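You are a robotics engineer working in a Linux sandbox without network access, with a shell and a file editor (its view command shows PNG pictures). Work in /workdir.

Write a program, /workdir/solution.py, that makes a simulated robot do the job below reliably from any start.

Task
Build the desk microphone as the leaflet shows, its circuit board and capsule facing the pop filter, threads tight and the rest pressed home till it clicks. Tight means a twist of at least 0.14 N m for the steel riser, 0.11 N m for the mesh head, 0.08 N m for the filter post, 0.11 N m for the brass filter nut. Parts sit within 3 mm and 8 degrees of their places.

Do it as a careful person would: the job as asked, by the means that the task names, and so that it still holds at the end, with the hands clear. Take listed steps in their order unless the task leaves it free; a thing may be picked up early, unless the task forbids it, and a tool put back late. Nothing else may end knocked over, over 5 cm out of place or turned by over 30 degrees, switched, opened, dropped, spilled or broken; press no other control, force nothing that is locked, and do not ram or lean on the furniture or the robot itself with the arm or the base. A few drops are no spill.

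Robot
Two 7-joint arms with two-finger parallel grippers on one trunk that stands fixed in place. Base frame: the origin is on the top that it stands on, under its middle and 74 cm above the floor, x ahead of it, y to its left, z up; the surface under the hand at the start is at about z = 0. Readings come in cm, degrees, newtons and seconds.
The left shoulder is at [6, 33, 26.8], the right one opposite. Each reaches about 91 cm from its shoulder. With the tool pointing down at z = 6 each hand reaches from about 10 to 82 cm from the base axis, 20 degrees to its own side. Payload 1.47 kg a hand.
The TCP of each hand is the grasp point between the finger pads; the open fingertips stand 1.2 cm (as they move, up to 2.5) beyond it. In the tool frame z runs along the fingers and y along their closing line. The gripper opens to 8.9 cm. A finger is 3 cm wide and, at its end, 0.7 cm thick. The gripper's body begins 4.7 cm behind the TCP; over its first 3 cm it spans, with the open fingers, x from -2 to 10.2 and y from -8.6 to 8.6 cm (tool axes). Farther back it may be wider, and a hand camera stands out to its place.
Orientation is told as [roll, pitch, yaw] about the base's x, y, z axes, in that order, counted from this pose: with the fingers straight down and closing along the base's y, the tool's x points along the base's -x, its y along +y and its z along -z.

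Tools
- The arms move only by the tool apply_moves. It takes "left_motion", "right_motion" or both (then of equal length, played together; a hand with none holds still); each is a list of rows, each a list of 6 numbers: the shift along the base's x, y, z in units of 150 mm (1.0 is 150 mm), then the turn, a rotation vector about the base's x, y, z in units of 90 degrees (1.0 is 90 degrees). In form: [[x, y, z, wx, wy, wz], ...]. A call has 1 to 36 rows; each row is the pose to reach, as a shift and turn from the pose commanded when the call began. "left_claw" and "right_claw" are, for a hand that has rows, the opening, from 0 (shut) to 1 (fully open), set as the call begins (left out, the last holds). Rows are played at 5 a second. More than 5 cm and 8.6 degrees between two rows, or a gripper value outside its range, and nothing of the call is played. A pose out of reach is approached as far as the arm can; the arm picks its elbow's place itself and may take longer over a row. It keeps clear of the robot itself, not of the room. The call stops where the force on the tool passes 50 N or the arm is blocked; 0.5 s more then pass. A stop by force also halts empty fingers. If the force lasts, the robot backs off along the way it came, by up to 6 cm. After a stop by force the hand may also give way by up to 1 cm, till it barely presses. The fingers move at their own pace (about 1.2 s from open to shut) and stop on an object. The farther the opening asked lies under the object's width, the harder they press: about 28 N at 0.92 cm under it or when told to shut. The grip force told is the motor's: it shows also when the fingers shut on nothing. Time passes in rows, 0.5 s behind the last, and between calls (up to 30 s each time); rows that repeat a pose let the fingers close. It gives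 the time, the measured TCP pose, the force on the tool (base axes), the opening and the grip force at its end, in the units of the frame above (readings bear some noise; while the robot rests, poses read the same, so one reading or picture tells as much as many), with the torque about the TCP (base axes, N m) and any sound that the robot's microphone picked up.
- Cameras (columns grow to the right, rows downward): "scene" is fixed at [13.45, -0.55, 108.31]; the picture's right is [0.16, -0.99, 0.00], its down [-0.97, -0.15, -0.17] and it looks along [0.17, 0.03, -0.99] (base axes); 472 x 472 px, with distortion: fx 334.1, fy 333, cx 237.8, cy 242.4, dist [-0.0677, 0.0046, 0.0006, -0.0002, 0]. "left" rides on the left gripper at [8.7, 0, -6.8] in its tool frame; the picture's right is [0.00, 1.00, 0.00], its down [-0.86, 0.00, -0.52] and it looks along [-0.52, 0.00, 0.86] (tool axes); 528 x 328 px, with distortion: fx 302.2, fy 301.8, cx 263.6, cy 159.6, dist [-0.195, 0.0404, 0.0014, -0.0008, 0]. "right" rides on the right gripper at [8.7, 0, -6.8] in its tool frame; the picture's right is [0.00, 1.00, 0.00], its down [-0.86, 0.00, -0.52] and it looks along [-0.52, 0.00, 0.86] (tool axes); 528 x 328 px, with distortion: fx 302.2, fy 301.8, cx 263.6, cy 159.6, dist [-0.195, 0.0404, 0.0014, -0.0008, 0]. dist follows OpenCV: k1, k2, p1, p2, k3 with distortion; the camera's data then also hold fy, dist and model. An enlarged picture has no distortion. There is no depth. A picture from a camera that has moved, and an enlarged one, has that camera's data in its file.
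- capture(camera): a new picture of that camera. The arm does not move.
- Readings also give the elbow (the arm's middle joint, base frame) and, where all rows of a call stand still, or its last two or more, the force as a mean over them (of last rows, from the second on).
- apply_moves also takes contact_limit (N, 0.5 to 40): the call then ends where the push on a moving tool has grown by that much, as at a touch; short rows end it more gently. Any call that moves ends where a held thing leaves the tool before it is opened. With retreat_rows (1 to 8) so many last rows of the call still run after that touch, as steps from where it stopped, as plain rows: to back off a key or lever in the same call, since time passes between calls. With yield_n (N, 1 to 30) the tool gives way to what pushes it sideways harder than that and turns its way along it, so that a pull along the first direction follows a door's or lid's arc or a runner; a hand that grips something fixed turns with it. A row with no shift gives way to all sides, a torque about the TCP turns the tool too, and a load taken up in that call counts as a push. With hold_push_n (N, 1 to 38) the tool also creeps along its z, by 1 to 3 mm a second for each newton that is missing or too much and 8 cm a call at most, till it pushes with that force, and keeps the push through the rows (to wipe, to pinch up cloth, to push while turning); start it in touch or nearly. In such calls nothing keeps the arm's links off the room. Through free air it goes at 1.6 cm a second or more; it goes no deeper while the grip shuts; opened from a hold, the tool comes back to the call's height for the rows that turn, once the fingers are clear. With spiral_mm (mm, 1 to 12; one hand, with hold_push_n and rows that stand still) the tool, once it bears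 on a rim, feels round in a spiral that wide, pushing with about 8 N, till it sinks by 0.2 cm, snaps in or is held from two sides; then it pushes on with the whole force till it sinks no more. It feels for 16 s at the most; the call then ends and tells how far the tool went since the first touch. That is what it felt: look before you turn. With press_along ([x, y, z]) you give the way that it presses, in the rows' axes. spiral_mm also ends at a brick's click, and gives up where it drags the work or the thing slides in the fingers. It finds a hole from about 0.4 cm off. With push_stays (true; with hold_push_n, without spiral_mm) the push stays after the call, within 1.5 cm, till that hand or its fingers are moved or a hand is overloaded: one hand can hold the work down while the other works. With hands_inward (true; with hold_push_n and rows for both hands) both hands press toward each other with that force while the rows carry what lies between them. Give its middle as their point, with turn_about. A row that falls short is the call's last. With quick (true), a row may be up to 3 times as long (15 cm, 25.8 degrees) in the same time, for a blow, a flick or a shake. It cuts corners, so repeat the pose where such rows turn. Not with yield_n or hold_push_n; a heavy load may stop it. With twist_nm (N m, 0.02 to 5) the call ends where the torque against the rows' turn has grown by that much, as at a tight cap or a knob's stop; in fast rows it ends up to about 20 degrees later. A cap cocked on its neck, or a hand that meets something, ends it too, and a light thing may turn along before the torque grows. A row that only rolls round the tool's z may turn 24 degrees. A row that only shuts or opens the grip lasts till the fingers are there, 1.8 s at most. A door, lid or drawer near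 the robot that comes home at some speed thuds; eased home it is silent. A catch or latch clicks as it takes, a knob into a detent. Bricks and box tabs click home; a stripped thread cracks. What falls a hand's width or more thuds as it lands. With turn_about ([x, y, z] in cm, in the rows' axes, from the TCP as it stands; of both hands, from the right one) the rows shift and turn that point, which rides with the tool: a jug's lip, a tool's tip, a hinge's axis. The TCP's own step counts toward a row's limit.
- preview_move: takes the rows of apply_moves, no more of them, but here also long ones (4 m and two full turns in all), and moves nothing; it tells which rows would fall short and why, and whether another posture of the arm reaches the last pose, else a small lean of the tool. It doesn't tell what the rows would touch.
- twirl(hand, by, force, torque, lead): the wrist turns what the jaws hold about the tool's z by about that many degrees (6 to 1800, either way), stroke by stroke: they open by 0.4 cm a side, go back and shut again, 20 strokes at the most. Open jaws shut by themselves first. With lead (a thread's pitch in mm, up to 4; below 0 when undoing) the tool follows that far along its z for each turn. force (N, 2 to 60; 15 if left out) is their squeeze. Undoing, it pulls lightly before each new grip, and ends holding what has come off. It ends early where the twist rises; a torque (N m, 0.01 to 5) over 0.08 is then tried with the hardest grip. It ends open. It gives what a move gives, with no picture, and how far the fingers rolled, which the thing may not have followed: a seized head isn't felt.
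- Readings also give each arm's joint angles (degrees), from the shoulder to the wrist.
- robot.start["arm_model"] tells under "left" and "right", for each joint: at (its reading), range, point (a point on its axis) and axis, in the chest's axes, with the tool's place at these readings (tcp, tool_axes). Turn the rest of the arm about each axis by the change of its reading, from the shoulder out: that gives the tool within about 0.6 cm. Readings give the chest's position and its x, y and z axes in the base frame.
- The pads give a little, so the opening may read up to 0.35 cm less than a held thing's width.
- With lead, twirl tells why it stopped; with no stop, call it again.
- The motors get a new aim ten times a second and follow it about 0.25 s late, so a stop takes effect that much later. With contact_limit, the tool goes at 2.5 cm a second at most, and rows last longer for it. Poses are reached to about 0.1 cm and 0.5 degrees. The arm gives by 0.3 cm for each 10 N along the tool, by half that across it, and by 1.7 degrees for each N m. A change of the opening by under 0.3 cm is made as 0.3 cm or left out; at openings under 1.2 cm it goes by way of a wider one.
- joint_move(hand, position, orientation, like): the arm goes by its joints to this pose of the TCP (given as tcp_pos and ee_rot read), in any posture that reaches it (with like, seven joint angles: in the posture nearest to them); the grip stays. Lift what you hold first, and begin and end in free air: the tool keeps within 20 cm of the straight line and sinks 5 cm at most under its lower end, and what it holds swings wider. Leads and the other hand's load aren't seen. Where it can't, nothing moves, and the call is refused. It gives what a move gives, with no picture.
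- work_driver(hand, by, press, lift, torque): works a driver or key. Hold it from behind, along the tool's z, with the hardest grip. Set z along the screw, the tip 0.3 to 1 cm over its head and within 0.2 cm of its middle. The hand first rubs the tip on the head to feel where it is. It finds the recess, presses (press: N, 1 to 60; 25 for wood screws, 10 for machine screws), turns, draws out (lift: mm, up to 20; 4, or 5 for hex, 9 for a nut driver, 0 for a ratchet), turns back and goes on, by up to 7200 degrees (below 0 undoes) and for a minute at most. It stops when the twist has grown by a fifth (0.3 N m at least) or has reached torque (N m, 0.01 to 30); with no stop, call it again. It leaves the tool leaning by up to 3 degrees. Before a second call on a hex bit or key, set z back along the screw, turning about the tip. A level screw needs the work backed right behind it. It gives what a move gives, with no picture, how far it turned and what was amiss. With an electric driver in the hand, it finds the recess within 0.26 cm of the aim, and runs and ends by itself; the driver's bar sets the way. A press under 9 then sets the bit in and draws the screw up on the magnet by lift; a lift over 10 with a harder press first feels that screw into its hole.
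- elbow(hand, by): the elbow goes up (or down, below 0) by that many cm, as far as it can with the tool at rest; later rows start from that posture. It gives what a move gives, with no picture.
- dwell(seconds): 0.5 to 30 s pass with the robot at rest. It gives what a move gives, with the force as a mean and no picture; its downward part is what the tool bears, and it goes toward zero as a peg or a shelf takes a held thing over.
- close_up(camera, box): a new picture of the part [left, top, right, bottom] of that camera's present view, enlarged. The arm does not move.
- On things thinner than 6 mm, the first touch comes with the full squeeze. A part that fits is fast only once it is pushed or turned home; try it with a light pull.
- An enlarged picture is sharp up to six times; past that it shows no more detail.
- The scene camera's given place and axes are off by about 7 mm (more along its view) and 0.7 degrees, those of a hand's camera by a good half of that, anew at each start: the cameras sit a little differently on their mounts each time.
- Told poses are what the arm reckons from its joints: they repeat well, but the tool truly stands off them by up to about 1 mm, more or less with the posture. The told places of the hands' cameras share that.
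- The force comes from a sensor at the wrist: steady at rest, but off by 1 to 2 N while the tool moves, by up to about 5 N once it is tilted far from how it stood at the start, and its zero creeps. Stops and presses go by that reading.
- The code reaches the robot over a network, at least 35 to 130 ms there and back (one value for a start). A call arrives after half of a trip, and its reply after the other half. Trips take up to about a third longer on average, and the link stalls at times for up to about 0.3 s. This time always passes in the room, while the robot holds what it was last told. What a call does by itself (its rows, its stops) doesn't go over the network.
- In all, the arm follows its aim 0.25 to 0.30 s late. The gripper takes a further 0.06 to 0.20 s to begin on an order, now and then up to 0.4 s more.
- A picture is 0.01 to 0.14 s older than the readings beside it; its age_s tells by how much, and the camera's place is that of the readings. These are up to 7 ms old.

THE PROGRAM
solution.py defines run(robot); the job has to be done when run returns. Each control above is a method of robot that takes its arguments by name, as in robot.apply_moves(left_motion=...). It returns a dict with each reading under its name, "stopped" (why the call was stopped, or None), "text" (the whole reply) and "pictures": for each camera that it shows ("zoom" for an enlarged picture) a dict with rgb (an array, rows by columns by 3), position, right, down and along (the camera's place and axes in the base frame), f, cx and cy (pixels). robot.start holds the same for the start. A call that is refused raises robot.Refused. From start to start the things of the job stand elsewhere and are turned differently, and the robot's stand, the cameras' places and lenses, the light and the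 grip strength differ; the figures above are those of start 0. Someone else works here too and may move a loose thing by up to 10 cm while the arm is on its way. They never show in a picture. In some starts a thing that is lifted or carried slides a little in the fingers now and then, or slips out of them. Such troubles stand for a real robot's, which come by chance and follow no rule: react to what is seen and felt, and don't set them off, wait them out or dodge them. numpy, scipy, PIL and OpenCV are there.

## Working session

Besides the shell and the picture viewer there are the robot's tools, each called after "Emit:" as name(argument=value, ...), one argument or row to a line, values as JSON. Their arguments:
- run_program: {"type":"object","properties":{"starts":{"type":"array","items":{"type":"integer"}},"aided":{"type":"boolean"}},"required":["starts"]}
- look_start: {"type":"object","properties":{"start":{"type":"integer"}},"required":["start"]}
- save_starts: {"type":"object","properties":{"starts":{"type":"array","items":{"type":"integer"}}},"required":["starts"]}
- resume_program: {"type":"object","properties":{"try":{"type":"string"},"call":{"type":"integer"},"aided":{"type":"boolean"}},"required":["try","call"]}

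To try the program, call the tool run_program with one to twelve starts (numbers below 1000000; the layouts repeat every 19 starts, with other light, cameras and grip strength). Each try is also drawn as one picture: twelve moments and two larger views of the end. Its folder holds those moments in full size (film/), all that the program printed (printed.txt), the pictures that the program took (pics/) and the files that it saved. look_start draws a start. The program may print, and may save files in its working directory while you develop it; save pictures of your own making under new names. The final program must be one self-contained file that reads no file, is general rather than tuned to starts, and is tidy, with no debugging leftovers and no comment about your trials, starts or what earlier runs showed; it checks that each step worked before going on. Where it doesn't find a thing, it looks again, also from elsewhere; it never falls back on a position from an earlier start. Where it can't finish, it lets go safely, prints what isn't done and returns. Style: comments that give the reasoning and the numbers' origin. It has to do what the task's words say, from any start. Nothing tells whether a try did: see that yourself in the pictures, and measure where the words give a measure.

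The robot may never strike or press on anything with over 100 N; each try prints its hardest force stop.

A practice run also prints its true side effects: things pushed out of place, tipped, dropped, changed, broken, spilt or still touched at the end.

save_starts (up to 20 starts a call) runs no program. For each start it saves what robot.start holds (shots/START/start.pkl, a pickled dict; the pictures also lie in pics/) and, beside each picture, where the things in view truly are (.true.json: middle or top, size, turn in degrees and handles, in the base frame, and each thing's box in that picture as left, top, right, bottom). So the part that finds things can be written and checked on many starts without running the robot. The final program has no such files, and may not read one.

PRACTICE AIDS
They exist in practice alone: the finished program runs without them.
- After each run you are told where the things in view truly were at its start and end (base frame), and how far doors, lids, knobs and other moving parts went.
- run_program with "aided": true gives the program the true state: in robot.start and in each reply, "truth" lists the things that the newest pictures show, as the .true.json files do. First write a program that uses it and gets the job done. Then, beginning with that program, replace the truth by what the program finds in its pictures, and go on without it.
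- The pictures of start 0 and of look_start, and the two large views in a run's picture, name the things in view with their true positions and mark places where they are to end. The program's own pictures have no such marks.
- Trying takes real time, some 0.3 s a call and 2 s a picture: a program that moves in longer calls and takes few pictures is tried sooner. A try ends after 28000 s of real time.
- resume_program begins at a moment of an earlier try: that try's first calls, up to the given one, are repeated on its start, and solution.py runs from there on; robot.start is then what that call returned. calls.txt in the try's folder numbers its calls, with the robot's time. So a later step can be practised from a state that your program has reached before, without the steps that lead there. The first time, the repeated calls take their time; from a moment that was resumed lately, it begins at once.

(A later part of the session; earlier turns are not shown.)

```bash
cd /workdir && for s in 1 2 3 5 8 12 13 14 15 16 17 18; do echo "== $s"; sed -n '/TAKE filter/,/TAKE nut/p' runs/034_start$s/log.txt | grep -E "held|target|inserted" | head -3 | cut -c10-150 ; done; sed -n '/^\[13[0-9] /p' runs/034_start1/detail.txt | cut -c1-190;  sed -n '/^\[13[0-9] /p' runs/034_start17/detail.txt | cut -c1-230
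```

```text
== 1
]    held 0.29 [-0.25 -0.12 -2.6 ] tilt 0.2/6 yaw -0.6 -> [-0.13 -0.1  -2.28] tilt 8.0/6 yaw -0.6
]    target 0.28 [ 0.16 -0.08  0.36]
]    inserted False in 1 calls; z -1.09 [-1.69 -0.06  0.12] tilt 0.2/44
== 2
]    held 0.24 [-0.3   0.09 -2.6 ] tilt 0.5/6 yaw 0.3 -> [-0.02  0.07 -2.24] tilt 6.8/6 yaw 0.3
]    target 0.39 [ 0.22 -0.02  0.36]
]    inserted False in 24 calls; z 1.33 [-0.45 -0.15 -1.68] tilt 1.3/9 yaw -0.1
== 3
]    held 0.44 [ 0.22 -0.08  0.03] tilt 0.4/1 yaw -0.0 -> [-0.01 -0.08  0.1 ] tilt 2.0/1 yaw -0.0
]    target 0.33 [ 0.31 -0.02  0.35]
]    inserted False in 24 calls; z 0.65 [-1.34 -0.18  1.03] tilt 0.6/23
== 5
]    held 0.54 [-0.1  -0.06  0.03] tilt 0.3/0 yaw 0.3 -> [-0.08 -0.09  0.06] tilt 1.3/0 yaw 0.3
]    target 0.18 [-0.13 -0.1   0.32]
]    inserted True in 3 calls; z -0.03 [-0.12 -0.08  0.05] tilt 0.4/2 yaw 0.2
== 8
]    held 0.52 [-0.01 -0.06  0.02] tilt 0.3/1 yaw 0.0 -> [-0.08 -0.07  0.14] tilt 0.8/1 yaw 0.0
]    target 0.46 [ 0.23 -0.09  0.34]
]    inserted False in 24 calls; z 0.56 [-1.1  -0.17  0.89] tilt 0.8/20
== 12
]    held 0.52 [-0.1   0.02  0.05] tilt 0.2/0 yaw 0.4 -> [-0.06  0.01  0.06] tilt 1.1/0 yaw 0.4
]    target 0.18 [-0.16  0.04  0.29]
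]    inserted True in 3 calls; z -0.04 [-0.1  -0.06  0.06] tilt 0.5/2 yaw -0.1
== 13
]    held 0.46 [-0.12  0.03  0.02] tilt 0.4/0 yaw 0.4 -> [-0.21  0.02  0.2 ] tilt 1.6/0 yaw 0.4
]    target 0.22 [-0.14  0.    0.37]
]    inserted True in 3 calls; z 0.04 [-0.22  0.08  0.19] tilt 0.4/1 yaw 0.1
== 14
]    held 0.55 [ 0.13  0.09 -0.01] tilt 0.1/0 yaw -0.6 -> [0.07 0.08 0.1 ] tilt 0.8/0 yaw -0.6
]    target 0.25 [0.2  0.11 0.34]
]    inserted True in 3 calls; z -0.03 [-0.02  0.05  0.16] tilt 0.6/0 yaw -0.0
== 15
]    held 0.59 [ 0.02 -0.01  0.08] tilt 0.6/0 yaw 0.1 -> [-0.07 -0.04  0.13] tilt 0.8/0 yaw 0.1
]    target 0.23 [-0.06 -0.02  0.33]
]    inserted True in 6 calls; z -0.01 [-0.14 -0.12  0.12] tilt 0.1/0 yaw -0.4
== 16
]    held 0.56 [-0.08 -0.04 -0.02] tilt 0.2/0 yaw 0.0 -> [-0.23 -0.03  0.08] tilt 1.2/0 yaw 0.0
]    target 0.27 [-0.16  0.07  0.35]
]    inserted True in 3 calls; z 0.04 [-0.25 -0.03  0.09] tilt 0.7/1 yaw 0.0
== 17
]    held 0.55 [ 0.09  0.14 -0.56] tilt 0.4/1 yaw 0.3 -> [-0.14  0.11  0.31] tilt 1.5/1 yaw 0.3
]    target 0.28 [0.29 0.17 0.35]
]    inserted False in 24 calls; z 0.42 [-1.11  0.11  1.01] tilt 0.1/17 yaw -0.1
== 18
]    held 0.50 [ 0.11  0.04 -0.  ] tilt 0.1/0 yaw -0.2 -> [0.02 0.03 0.11] tilt 0.1/0 yaw -0.2
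]    target 0.25 [ 0.07 -0.01  0.36]
]    inserted True in 4 calls; z -0.11 [-0.11 -0.03  0.21] tilt 0.2/1 yaw 0.2
[130 216s] take a l 1 {'left_claw': 0.0} [44.33  9.28  6.33] [-0.1 -0.1 10.4] F [0.2 0.2 0. ] tz 0.0 w 0.56 | [43.4, 9.1, 3.9] 101.0 0 
[132 221s] carry a l 21 {} [43.72 30.02 27.49] [-0.2  0.   2.5] F [ 0.1  0.3 -0.4] tz 0.0 w 0.61 | [42.5, 30.0, 22.4] 93.0 6 
[136 224s] aim a l 6 {} [43.79 30.15 24.19] [-0.5 -8.6  2.6] F [ 5.6  0.  12.1] tz 0.02 w 0.61 | [42.8, 30.1, 19.3] 93.0 9 
[137 225s] build_in d l 0 {'seconds': 0.6} [43.79 30.16 24.19] [-0.5 -8.6  2.6] F [ 5.7  0.  12.2] tz 0.02 w 0.61 | [42.8, 30.1, 19.3] 93.0 9 
[138 231s] insert a l 29 {'contact_limit': 3} [43.66 30.21 19.45] [-0.3 -8.   2.6] F [4.3 0.2 4.6] tz 0.02 w 0.61 | [41.3, 30.1, 16.4] 93.0 44 
[139 234s] build_in a l 13 {} [43.47 29.96 27.06] [-0.1 -0.2  2.2] F [ 0.1  0.  -0.3] tz 0.0 w 0.61 | [40.7, 29.9, 24.3] 93.0 52 
[131 210s] aim a r 5 {} [30.36  9.78 23.67] [  0.2  -1.7 -87.5] F [-0.4  0.3 -0.3] tz -0.01 w 0.55 | [30.3, 10.6, 20.5] 3.0 3 
[132 211s] build_in d r 0 {'seconds': 0.6} [30.37  9.79 23.7 ] [  0.2  -1.7 -87.5] F [-0.4  0.2 -0.2] tz -0.01 w 0.55 | [30.3, 10.6, 20.6] 3.0 3 
[133 213s] insert a r 22 {'contact_limit': 3} [30.42  9.85 23.14] [  0.2  -1.6 -87.5] F [-0.4  0.   0.7] tz 0.0 w 0.55 | [30.4, 10.6, 20.1] 3.0 3 stopped in row 6 (right hand): the force on the tool changed by as muc
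[134 214s] insert a r 6 {'hold_push_n': 5} [30.43  9.86 23.11] [  0.3  -1.3 -87.5] F [-0.9 -0.8  4.8] tz 0.01 w 0.55 | [30.4, 10.7, 20.0] 3.0 2 
[135 231s] insert a r 6 {'hold_push_n': 8, 'spiral_mm': 3} [30.27  9.79 22.76] [  0.6  -1.  -89.4] F [ 0.  -0.3  8.7] tz -0.03 w 0.55 | [30.3, 10.9, 19.7] 1.0 3 
[136 232s] insert a r 3 {} [30.22  9.6  22.78] [ -0.1  -1.5 -88.4] F [-0.3  1.3  2.3] tz -0.01 w 0.55 | [30.2, 10.7, 19.8] 2.0 2 
[137 234s] insert a r 16 {'contact_limit': 3} [30.22  9.59 22.78] [ -0.1  -1.4 -88.4] F [-0.5 -0.1  1. ] tz 0.0 w 0.55 | [30.2, 10.7, 19.8] 2.0 2 stopped in row 3 (right hand): the force on the tool changed by as muc
[138 235s] insert a r 6 {'hold_push_n': 5} [30.21  9.62 22.78] [  0.3  -1.4 -88.5] F [0.1 0.5 2.7] tz -0.02 w 0.55 | [30.2, 10.7, 19.8] 2.0 2 
[139 252s] insert a r 6 {'hold_push_n': 8, 'spiral_mm': 3} [30.23  9.59 22.44] [  0.5  -1.  -87. ] F [-0.9 -0.6  8.5] tz 0.0 w 0.55 | [30.2, 10.9, 19.6] 3.0 6 
```

```bash
cd /workdir && wc -l src/*.py && ls
```

```text
   107 src/a_geom.py
   148 src/b_shapes.py
   105 src/c_parts.py
   192 src/d_view.py
    76 src/e_arm.py
   133 src/f_find.py
    47 src/g_lens.py
   217 src/h_hand.py
   115 src/i_room.py
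   199 src/j_bench.py
   237 src/k_plan.py
    87 src/l_work.py
   268 src/m_build.py
    99 src/n_run.py
  2030 total
cams0.pkl
clut.py
dev.py
dims.pkl
exp_base.py
exp_common.py
exp_common2.py
explore1.py
explore2.py
f1.py
f2.py
held.py
lastlog.sh
layouts.py
lib0.py
m1.py
m2.py
m3.py
m4.py
m5.py
m6.py
m7.py
meas.py
mk.sh
mk2.sh
mont.py
nutexp.py
pics
plansim.py
r.py
r1.py
runs
s1.py
shots
solution.py
spy.py
src
start0
state.py
stats.py
sub.py
thr.py
x1.py
```

```bash
cd /workdir && cat src/m_build.py src/n_run.py
```

```text
# ======================================================================================
# Building a part in.
# ======================================================================================
def measure_foot(bench, hand):
    """Measures the foot anew by its plate: it may have been moved, or have turned with a thread."""
    view, foot = hand.view(), bench.foot
    sight = edges_of(foot.solids[:1], view, placed(foot.solids[1:], foot.T))
    T = settle(sight, foot.T, (X, Y), 1.5, Z, 6)
    T, support = fit_edges([sight], T, freedom([0.5 * X, 0.5 * Y], [3 * Z]))
    if support < 0.2:       # a true fit has 0.4 or more
        hand.rise(HIGH + 4 - hand.height)
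        bench.look(hand)
        raise Moved("the foot isn't where it was")
    foot.T = T
    return support


def measure_held(hand):
    """Measures how the part sits in the fingers. They fix it along y, but it can slide and swivel between them."""
    part, G = hand.load[:2]
    view = hand.view(apply(hand.T @ G, part.corners), 1.3)
    view.blocked[:] = False
    sight = edges_of(part.solids, view, placed(finger_solids(hand.opening)[::4], hand.T))
    x, y, z = hand.T[:3, :3].T
    fits = []
    for slid in (0, 0.35, 0.7, 1.1):
        T = settle(sight, shifted(hand.T @ G, slid * z), (x, 0.3 * y), 0.8, y, 10)
        T, support = fit_edges([sight], T, freedom([0.3 * x, 0.1 * y, (0.2 if slid else 0.05) * z], [3 * y]))
        # A shift along the line of sight hardly shows, so the fit that needs the least change is preferred.
        fits.append((support - 0.05 * bool(slid) - 0.5 * abs((part.centre(T) - part.centre(hand.T @ G)) @ x), support, T))
    _, support, T = max(fits, key=lambda fit: fit[0])
    if support < 0.2:       # a true fit has 0.33 or more
        raise Setback(f"the {part.name} doesn't sit in the fingers as it should")
    hand.load = hand.load._replace(G=inv(hand.T) @ T)
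    return support


def measure_target(bench, hand, step):
    """Measures the top of what the part goes onto, and returns the foot's pose that goes with it."""
    foot = bench.foot
    target = [solid for solid in foot.solids[1:] if np.linalg.norm(solid.place[:2, 3] - step.xy) < 1
              and apply(solid.place, solid.corners())[:, 2].max() > step.rim - 5.6]
    if hand.load.part.name == 'nut':
        del target[1:]      # only the post: the filter droops till the nut holds it
    others = placed([solid for solid in foot.solids if solid not in target], foot.T)
    corners = np.vstack([apply(foot.T @ solid.place, solid.corners()) for solid in target])
    sight = edges_of(target, hand.view(corners[corners[:, 2] > step.rim - 5.6], 1.0), others)
    T = settle(sight, foot.T, (X, Y), 0.6)
    return fit_edges([sight], T, freedom([0.3 * X, 0.3 * Y], [2 * Z] * (hand.load.part.name == 'board')))


def aim(bench, hand, step, goal):
    """Brings the held part right over its seat."""
    spin = inv(bench.foot.T @ pose([*step.xy, step.home])) @ goal[1] @ hand.load.G
    measure_foot(bench, hand)
    measure_held(hand)
    T, support = measure_target(bench, hand, step)
    over = (T if support > 0.15 else bench.foot.T) @ pose([*step.xy, step.rim + 0.8], spin[:3, :3])
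    over[:3, :3] = align(over[:3, 2], Z) @ over[:3, :3]
    hand.follow(way(hand.T, over @ inv(hand.load.G), 1.0) + [over @ inv(hand.load.G)])


def insert(hand, step, zero):
    """Lowers the part till it sits, and tells whether it does. Where it stops short, it is pushed
    lightly, and then felt round with. Its height is known to about 0.1 cm."""
    def short():
        return (hand.T @ hand.load.G)[2, 3] - step.sits

    allowed = min(0.25, 0.4 * (step.rim - step.sits))       # the deck's rim is only 0.27 cm over its seat
    for _ in range(6):
        if not hand.rise(-short() - 0.6, step=0.15, contact_limit=3):
            return False        # there is nothing under it
        before = short()
        hand.push(5)
        if short() > max(allowed, before - 0.2):
            hand.push(8, spiral_mm=3)
            allowed = 0.25
        if short() < allowed:
            hand.ease(zero, (1, 1, 0))
            return short() > -0.5
        hand.ease(zero)
    return False


def press(hand, zero):
    """Presses the part till it clicks, which takes about 20 N, and tells whether it did. The arm's give turns up to
    half of a push sideways, which would cock the part; so each small step also gives way to the force from the side."""
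    for _ in range(30):
        push = hand.force - zero
        if 'snap' in hand.sounds or push[2] > 34:
            break
        hand.nudge(push * GIVE * [1, 1, 0] - 0.15 * Z)
    for share in (0.4, 0.6, 1.0):
        hand.ease(zero, (1, 1, share))
    return 'snap' in hand.sounds


def snap_in(hand, zero):
    """Presses the held part home. One that is cocked drops straight when it is let go, and is then pressed again."""
    load, hand.load, level_grip = hand.load, None, hand.T
    clicked = press(hand, zero)
    if not clicked:
        hand.jaws(load.width + 0.8)
        hand.go(level_grip)
        hand.jaws(0)
        clicked = press(hand, zero)
    hand.load = load._replace(width=hand.opening)
    return clicked


def seat(bench, hand, goal):
    """Sets the held part onto its seat, and presses it home if it has a catch."""
    part = hand.load.part
    for _ in range(3):
        aim(bench, hand, STEPS[part.name], goal)
        hand.rest_a_moment()
        over, zero, hand.sounds = hand.T, hand.force, ''
        if insert(hand, STEPS[part.name], zero) and (part.name not in SNAPS or snap_in(hand, zero)):
            return hand.ease(zero)
        hand.follow(way(hand.T, over, 0.5) + through(over, goal[0]))
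    raise Setback(f"the {part.name} doesn't go in")


class Wrench:
    """The hand at work on a thread: it turns the part through a window of yaws, lets go, and turns back."""

    def __init__(self, hand, window):
        self.hand, self.window, self.part, self.width = hand, window, hand.load.part, hand.load.width
        self.step, self.thread = STEPS[self.part.name], THREADS[self.part.name]
        self.axis, self.first = (hand.T @ hand.load.G)[:3, 3], yaw_of(hand.T)
        self.total, self.slack = 0.0, 0.0       # degrees turned; the twist that is read with the jaws open
        self.taken_at = 0.0                     # where in the window the jaws were shut; None while they are open
        hand.load = None

    def used(self):
        """How far through the window the hand has come."""
        return wrap(self.first - yaw_of(self.hand.T) - self.window / 2) + self.window / 2

    def rolled(self, T, by, pace):
        """The poses that turn T clockwise about the thread's axis, by up to pace degrees a row."""
        count = int(np.ceil(abs(by) / pace))
        return [turned(T, rot(Z, -by * (k + 1) / count), self.axis) for k in range(count)]

    def roll(self, by, pace, **options):
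        """Returns whether a limit among the options ended the turn."""
        poses = self.rolled(self.hand.T, by, pace)
        return self.hand.follow(poses + poses[-1:], **options)

    def release(self):
        if self.taken_at is not None:
            self.total, self.taken_at = self.total + self.used() - self.taken_at, None
            self.hand.jaws(self.width + 1.0)

    def regrip(self, at=0.0):
        """Takes hold anew, so far into the window."""
        hand, step = self.hand, self.step
        self.release()
        height = step.sits - (step.sits - step.home) * np.clip(self.total / self.thread.turn, 0, 1)
        centred = pose([*self.axis[:2], height + step.tips + tip_reach(self.width)], tool_axes(yaw_of(hand.T)))
        poses = way(hand.T, centred, 1.0) + self.rolled(centred, at - self.used(), 22)     # such long rows may only roll
        hand.follow(poses + poses[-1:] * 3)
        force, self.slack = hand.force, hand.torque[2]
        hand.jaws(0)
        self.taken_at = self.used()
        if abs(hand.opening - self.width) > 0.4:
            self.release()
            raise Setback(f'the {self.part.name} has fallen off its thread')
        self.axis[:2] += ((hand.force - force) * GIVE)[:2]      # the jaws have found the true axis

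    def run_down(self, until):
        """Turns till the thread seats, and tells whether it does before so many degrees have been turned in all.
        A stop comes some 0.3 s late, so the first stroke and those near the seat are slow."""
        while self.total < until - 5:
            stroke = min(self.window - self.used(), until - self.total)
            fast = 0 < self.total < 0.85 * self.thread.turn - stroke
            if self.roll(stroke, 20 if fast else 6, hold_push_n=3, twist_nm=0.15 if fast else 0.05) \
                    and self.draw_up(0.05, 20) > 0.04:
                return True
            self.regrip()
        return False

    def draw_up(self, goal, limit):
        """Turns in small steps, by limit at most, till the thread bears this twist; returns the most that it bore.
        The twist is read at rest, since a turning thread gives short peaks that are far higher."""
        self.regrip()
        twist = most = 0.0
        while twist < goal and limit > 0:
            by = np.clip((goal + 0.01 - twist) / self.thread.rate, 1, 4)
            if self.used() + by > self.window + 2:
                self.regrip()
            self.hand.nudge(yaw=-by)
            twist, limit = self.hand.torque[2] - self.slack, limit - by
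            most = max(most, twist)
        return most

    def back_off(self, by):
        while by > 5:
            stroke = min(by, self.window)
            self.regrip(stroke)
            self.roll(-stroke, 8)
            by -= stroke

    def tighten(self):
        """Runs the thread down and draws it up."""
        seated = self.run_down(1.6 * self.thread.turn)
        twist = self.draw_up(self.thread.goal, 60) if seated else 0.0
        self.release()
        print(self.part.name, seated, 'turned', round(self.total), 'twist', round(twist, 3))
        return twist


def filter_error(bench, hand):
    """By how many degrees the filter is turned from its place, going by a picture from above it."""
    measure_foot(bench, hand)
    part = next(part for part in bench.seats if part.name == 'filter')
    T = bench.foot.T @ bench.seats[part]
    view = hand.view(apply(T, part.corners), 1.0)
    sight = edges_of(part.solids, view)
    T, support = fit_edges([sight], settle(sight, T, (X, Y), 1.0, Z, 15), freedom([0.3 * X, 0.3 * Y], [3 * Z], turn=0.5))
    return wrap(heading(T[:3, 0]) - bench.foot_yaw())


def square_filter(bench, hand, yaw, lead):
    """The nut drags the filter round as it comes down. Shutting the jaws on the disc turns it back."""
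    half = 90 + 180 * round((yaw - bench.foot_yaw() - 90) / 180)
    over_nut = shifted(hand.T, 7 * Z)
    hand.go(over_nut, step=1.0)
    hand.jaws(7.2)
    hand.follow(through(over_nut, pose(over_nut[:3, 3], tool_axes(bench.foot_yaw() + half))))
    filter_error(bench, hand)
    T = bench.foot.T @ pose([*POST_XY, 0], rot(Z, lead)) @ pose([0, -5.0, 20.7], tool_axes(half))
    over = shifted(T, Z * (over_nut[2, 3] - T[2, 3]))
    hand.follow(through(hand.T, over))
    hand.go(T, step=0.5, contact_limit=4)
    hand.jaws(0)
    hand.rest_a_moment()
    hand.jaws(5.0)
    hand.follow(through(hand.T, over))
    filter_error(bench, hand)
    hand.jaws(3.0)
    hand.follow(through(hand.T, over_nut))


def build_in(bench, hand):
    part, step = hand.load.part, STEPS[hand.load.part.name]
    goal = carry(bench, hand, seat_goals)
    seat(bench, hand, goal)
    if part.name in THREADS:
        wrench = Wrench(hand, SPIN * (len(goal) - 2))
        part.lose()
        if part.name == 'nut':
            wrench.run_down(1.6 * wrench.thread.turn)
            print('first seat', wrench.total + wrench.used() - wrench.taken_at)
            wrench.back_off(BACK)
            wrench.release()
            square_filter(bench, hand, wrench.first - wrench.window / 2, 0)
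            wrench.regrip()
        wrench.tighten()
        hand.rise(part.height - step.tips + 1, step=1.0)
        if part.name == 'nut':
            hand.rise(4.5)
            hand.jaws(7.2)
            filter_error(bench, hand)
    else:
        let_go(hand, hand.load, 1.0)
    bench.built_in(part)


# ======================================================================================
# The job.
# ======================================================================================
class GiveUp(Exception):
    pass


def hindrances(bench, part):
    """The part itself, and then the parts near it or near its seat, the nearest first."""
    places = np.array([part.centre(), apply(bench.foot.T, [*STEPS[part.name].xy, 0])])
    spans = {other: cdist([other.centre()], places).min() - other.height for other in bench.loose if other.T is not None}
    return sorted((other for other in spans if spans[other] < 18), key=lambda other: (other is not part, spans[other]))


def set_aside(bench, part):
    """Puts a part down on a free spot, upright if it can be turned on the way. Returns whether there is a way to."""
    for grips in (next_grips, shifting_grips):
        plan = plan_taking(bench, part, grips, bench_goals)
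        if plan:
            take(bench, plan)
            put_down(bench, plan.hand)
            return True
    return False


def advance(bench, part, cleared):
    """Does the next thing that the part needs: it is built in, or turned upright, or room is made for that."""
    ready = part.tilt() < 5
    plan = plan_taking(bench, part, next_grips, seat_goals if ready else bench_goals)
    if plan:
        take(bench, plan)
        return (build_in if ready else put_down)(bench, plan.hand)
    for other in hindrances(bench, part):
        if other not in cleared and set_aside(bench, other):
            return cleared.add(other)
    raise GiveUp(f'there is no way to take the {part.name}')


def shut_in(bench):
    """The parts that the growing microphone would leave no room to take."""
    later, found = copy.copy(bench), []
    later.foot, later.loose, later.seats = copy.copy(bench.foot), list(bench.loose), {}
    for part in bench.loose:
        if part.T is not None and later.seats and np.linalg.norm(part.centre() - bench.foot.centre()) < 22 \
                and not plan_taking(later, part, next_grips, bench_goals):
            found.append(part)
        later.built_in(part)
    return found


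def attempt(bench, part, action):
    """Does something with a part, from a known state: the hands empty, and the part and the foot in sight."""
    try:
        for hand in bench.hands:
            if hand.load:
                put_down(bench, hand)
        bench.search()
        for needed in (bench.foot, part):
            if needed.T is None:
                raise GiveUp(f"the {needed.name} can't be found")
        action()
        return True
    except Setback as setback:
        print(f'Setback: {setback}.')
        return False


def work_on(bench, part):
    cleared = set()
    for _ in range(16):
        attempt(bench, part, lambda: advance(bench, part, cleared))
        if part in bench.seats:
            return
    raise GiveUp(f'the {part.name} could not be built in')


def leave(bench):
    """Sets down whatever is still held, and takes both hands away."""
    for hand in bench.hands:
        with suppress(Setback):
            if hand.load:
                lower(hand, hand.height)
                let_go(hand, hand.load, 1.6)
        with suppress(Setback):
            bench.park(hand)


def run(robot):
    bench = Bench(robot)
    try:
        bench.survey()
        bench.search()
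        for part in shut_in(bench) if bench.foot.T is not None else ():
            any(attempt(bench, part, lambda: set_aside(bench, part)) for _ in range(4))
        for part in list(bench.loose):
            work_on(bench, part)
    except (GiveUp, Setback) as reason:
        print(f'Not done: {reason}.')
    leave(bench)
```

```bash
cd /workdir && cat src/l_work.py
```

```text
# ======================================================================================
# Taking, carrying and putting down.
# ======================================================================================
def take(bench, plan):
    try:
        grasp(bench, plan)
    except Setback as setback:
        if not isinstance(setback, Moved):
            plan.part.shunned.append((plan.hand, plan.grip.T))      # the next attempt takes another grip
        raise


def grasp(bench, plan):
    """Goes down to the part, looking at it from high and from close by, and shuts the jaws on it."""
    part, hand = plan.part, plan.hand
    bench.ready(hand)
    hand.jump(plan.descent[0], plan.q)
    there = plan.descent[1:] + plan.approach
    if not (hand.can_follow(there) and any(hand.can_follow(there + poses + goal[1:]) for poses, goal in plan.onward)):
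        raise Setback(f"the {hand.side} arm can't take the {part.name} that way")
    bench.check(hand)
    hand.follow(plan.descent[1:] + plan.descent[-1:], plan.opening)
    bench.check(hand)
    if not bench.confirm(hand, part, bench.loose):
        part.lose()
        raise Moved(f"the {part.name} isn't where it was")
    grip = min(plan.grips(part), key=lambda grip: sum(apart(grip.T, plan.grip.T) / np.array([1, 10])), default=None)
    if grip is None or not alike(grip.T, plan.grip.T, 1.5, 15) or abs(grip.width - plan.grip.width) > 0.4:
        raise Moved(f'the {part.name} lies otherwise than it seemed')
    over = shifted(grip.T, plan.back)
    if not is_clear([over] + way(over, grip.T), hand_shape(hand.opening), bench.things(hand, [part]), -0.15):
        raise Setback(f'the {part.name} is too close to something')
    hand.follow(through(hand.T, over))
    if hand.go(grip.T, step=0.5, contact_limit=5) and not alike(hand.T, grip.T, 0.3, 3):
        hand.go(over)
        raise Setback(f'the hand met something on its way to the {part.name}')
    G = inv(hand.T) @ part.T
    G[1, 3] = (inv(grip.T) @ part.T)[1, 3]      # the jaws centre it
    hand.jaws(0)
    if not -0.45 < hand.opening - grip.width < 0.25:    # the pads give a little
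        hand.jaws(plan.opening)
        hand.go(over)
        raise Setback(f'the jaws missed the {part.name}')
    hand.load = Load(part, G, hand.opening, grip.R)


def carry(bench, hand, goals):
    """Brings the held part to the first of the goals that it can, and returns that goal."""
    for poses, goal in carry_ways(bench, hand, hand.q, hand.T, hand.load, goals(bench, hand, hand.load)):
        if hand.can_follow(poses + goal[1:]):
            hand.follow(poses + poses[-1:])
            return goal
    raise NoWay(f'there is no way to carry the {hand.load.part.name}')


def let_go(hand, load, slack):
    """Opens the jaws and lifts them off the part."""
    hand.load = None
    top = apply(hand.T @ load.G, load.part.corners)[:, 2].max() + 0.5       # the fingers may have slid down it
    hand.jaws(load.width + slack)
    hand.rise(top + 1 - headroom(hand.T, hand_shape(hand.opening)), step=1.0)


def lower(hand, by):
    """Lowers the held part, by so much at most, till what is under it is felt."""
    zero, lowest = hand.force, shifted(hand.T, -by * Z)
    for _ in range(3):      # the sensor's noise may end the way down early
        if not hand.go(lowest, step=0.12, contact_limit=2.5) or (hand.force - zero)[2] > 1.5:
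            break
    hand.ease(zero)


def put_down(bench, hand):
    """Sets the held part onto a free spot; if it hasn't been lifted yet and can't be, it stays where it is."""
    part = hand.load.part
    try:
        goal = carry(bench, hand, bench_goals)[-1]
    except NoWay:
        if not alike(hand.T @ hand.load.G, part.T, 0.3, 5):
            raise
        part.shunned.append((hand, hand.T))
    else:
        lower(hand, hand.height - goal[2, 3] + 0.8)
        part.T, part.merit, part.shunned = goal @ hand.load.G, 0.0, []
    let_go(hand, hand.load, 1.6)
```

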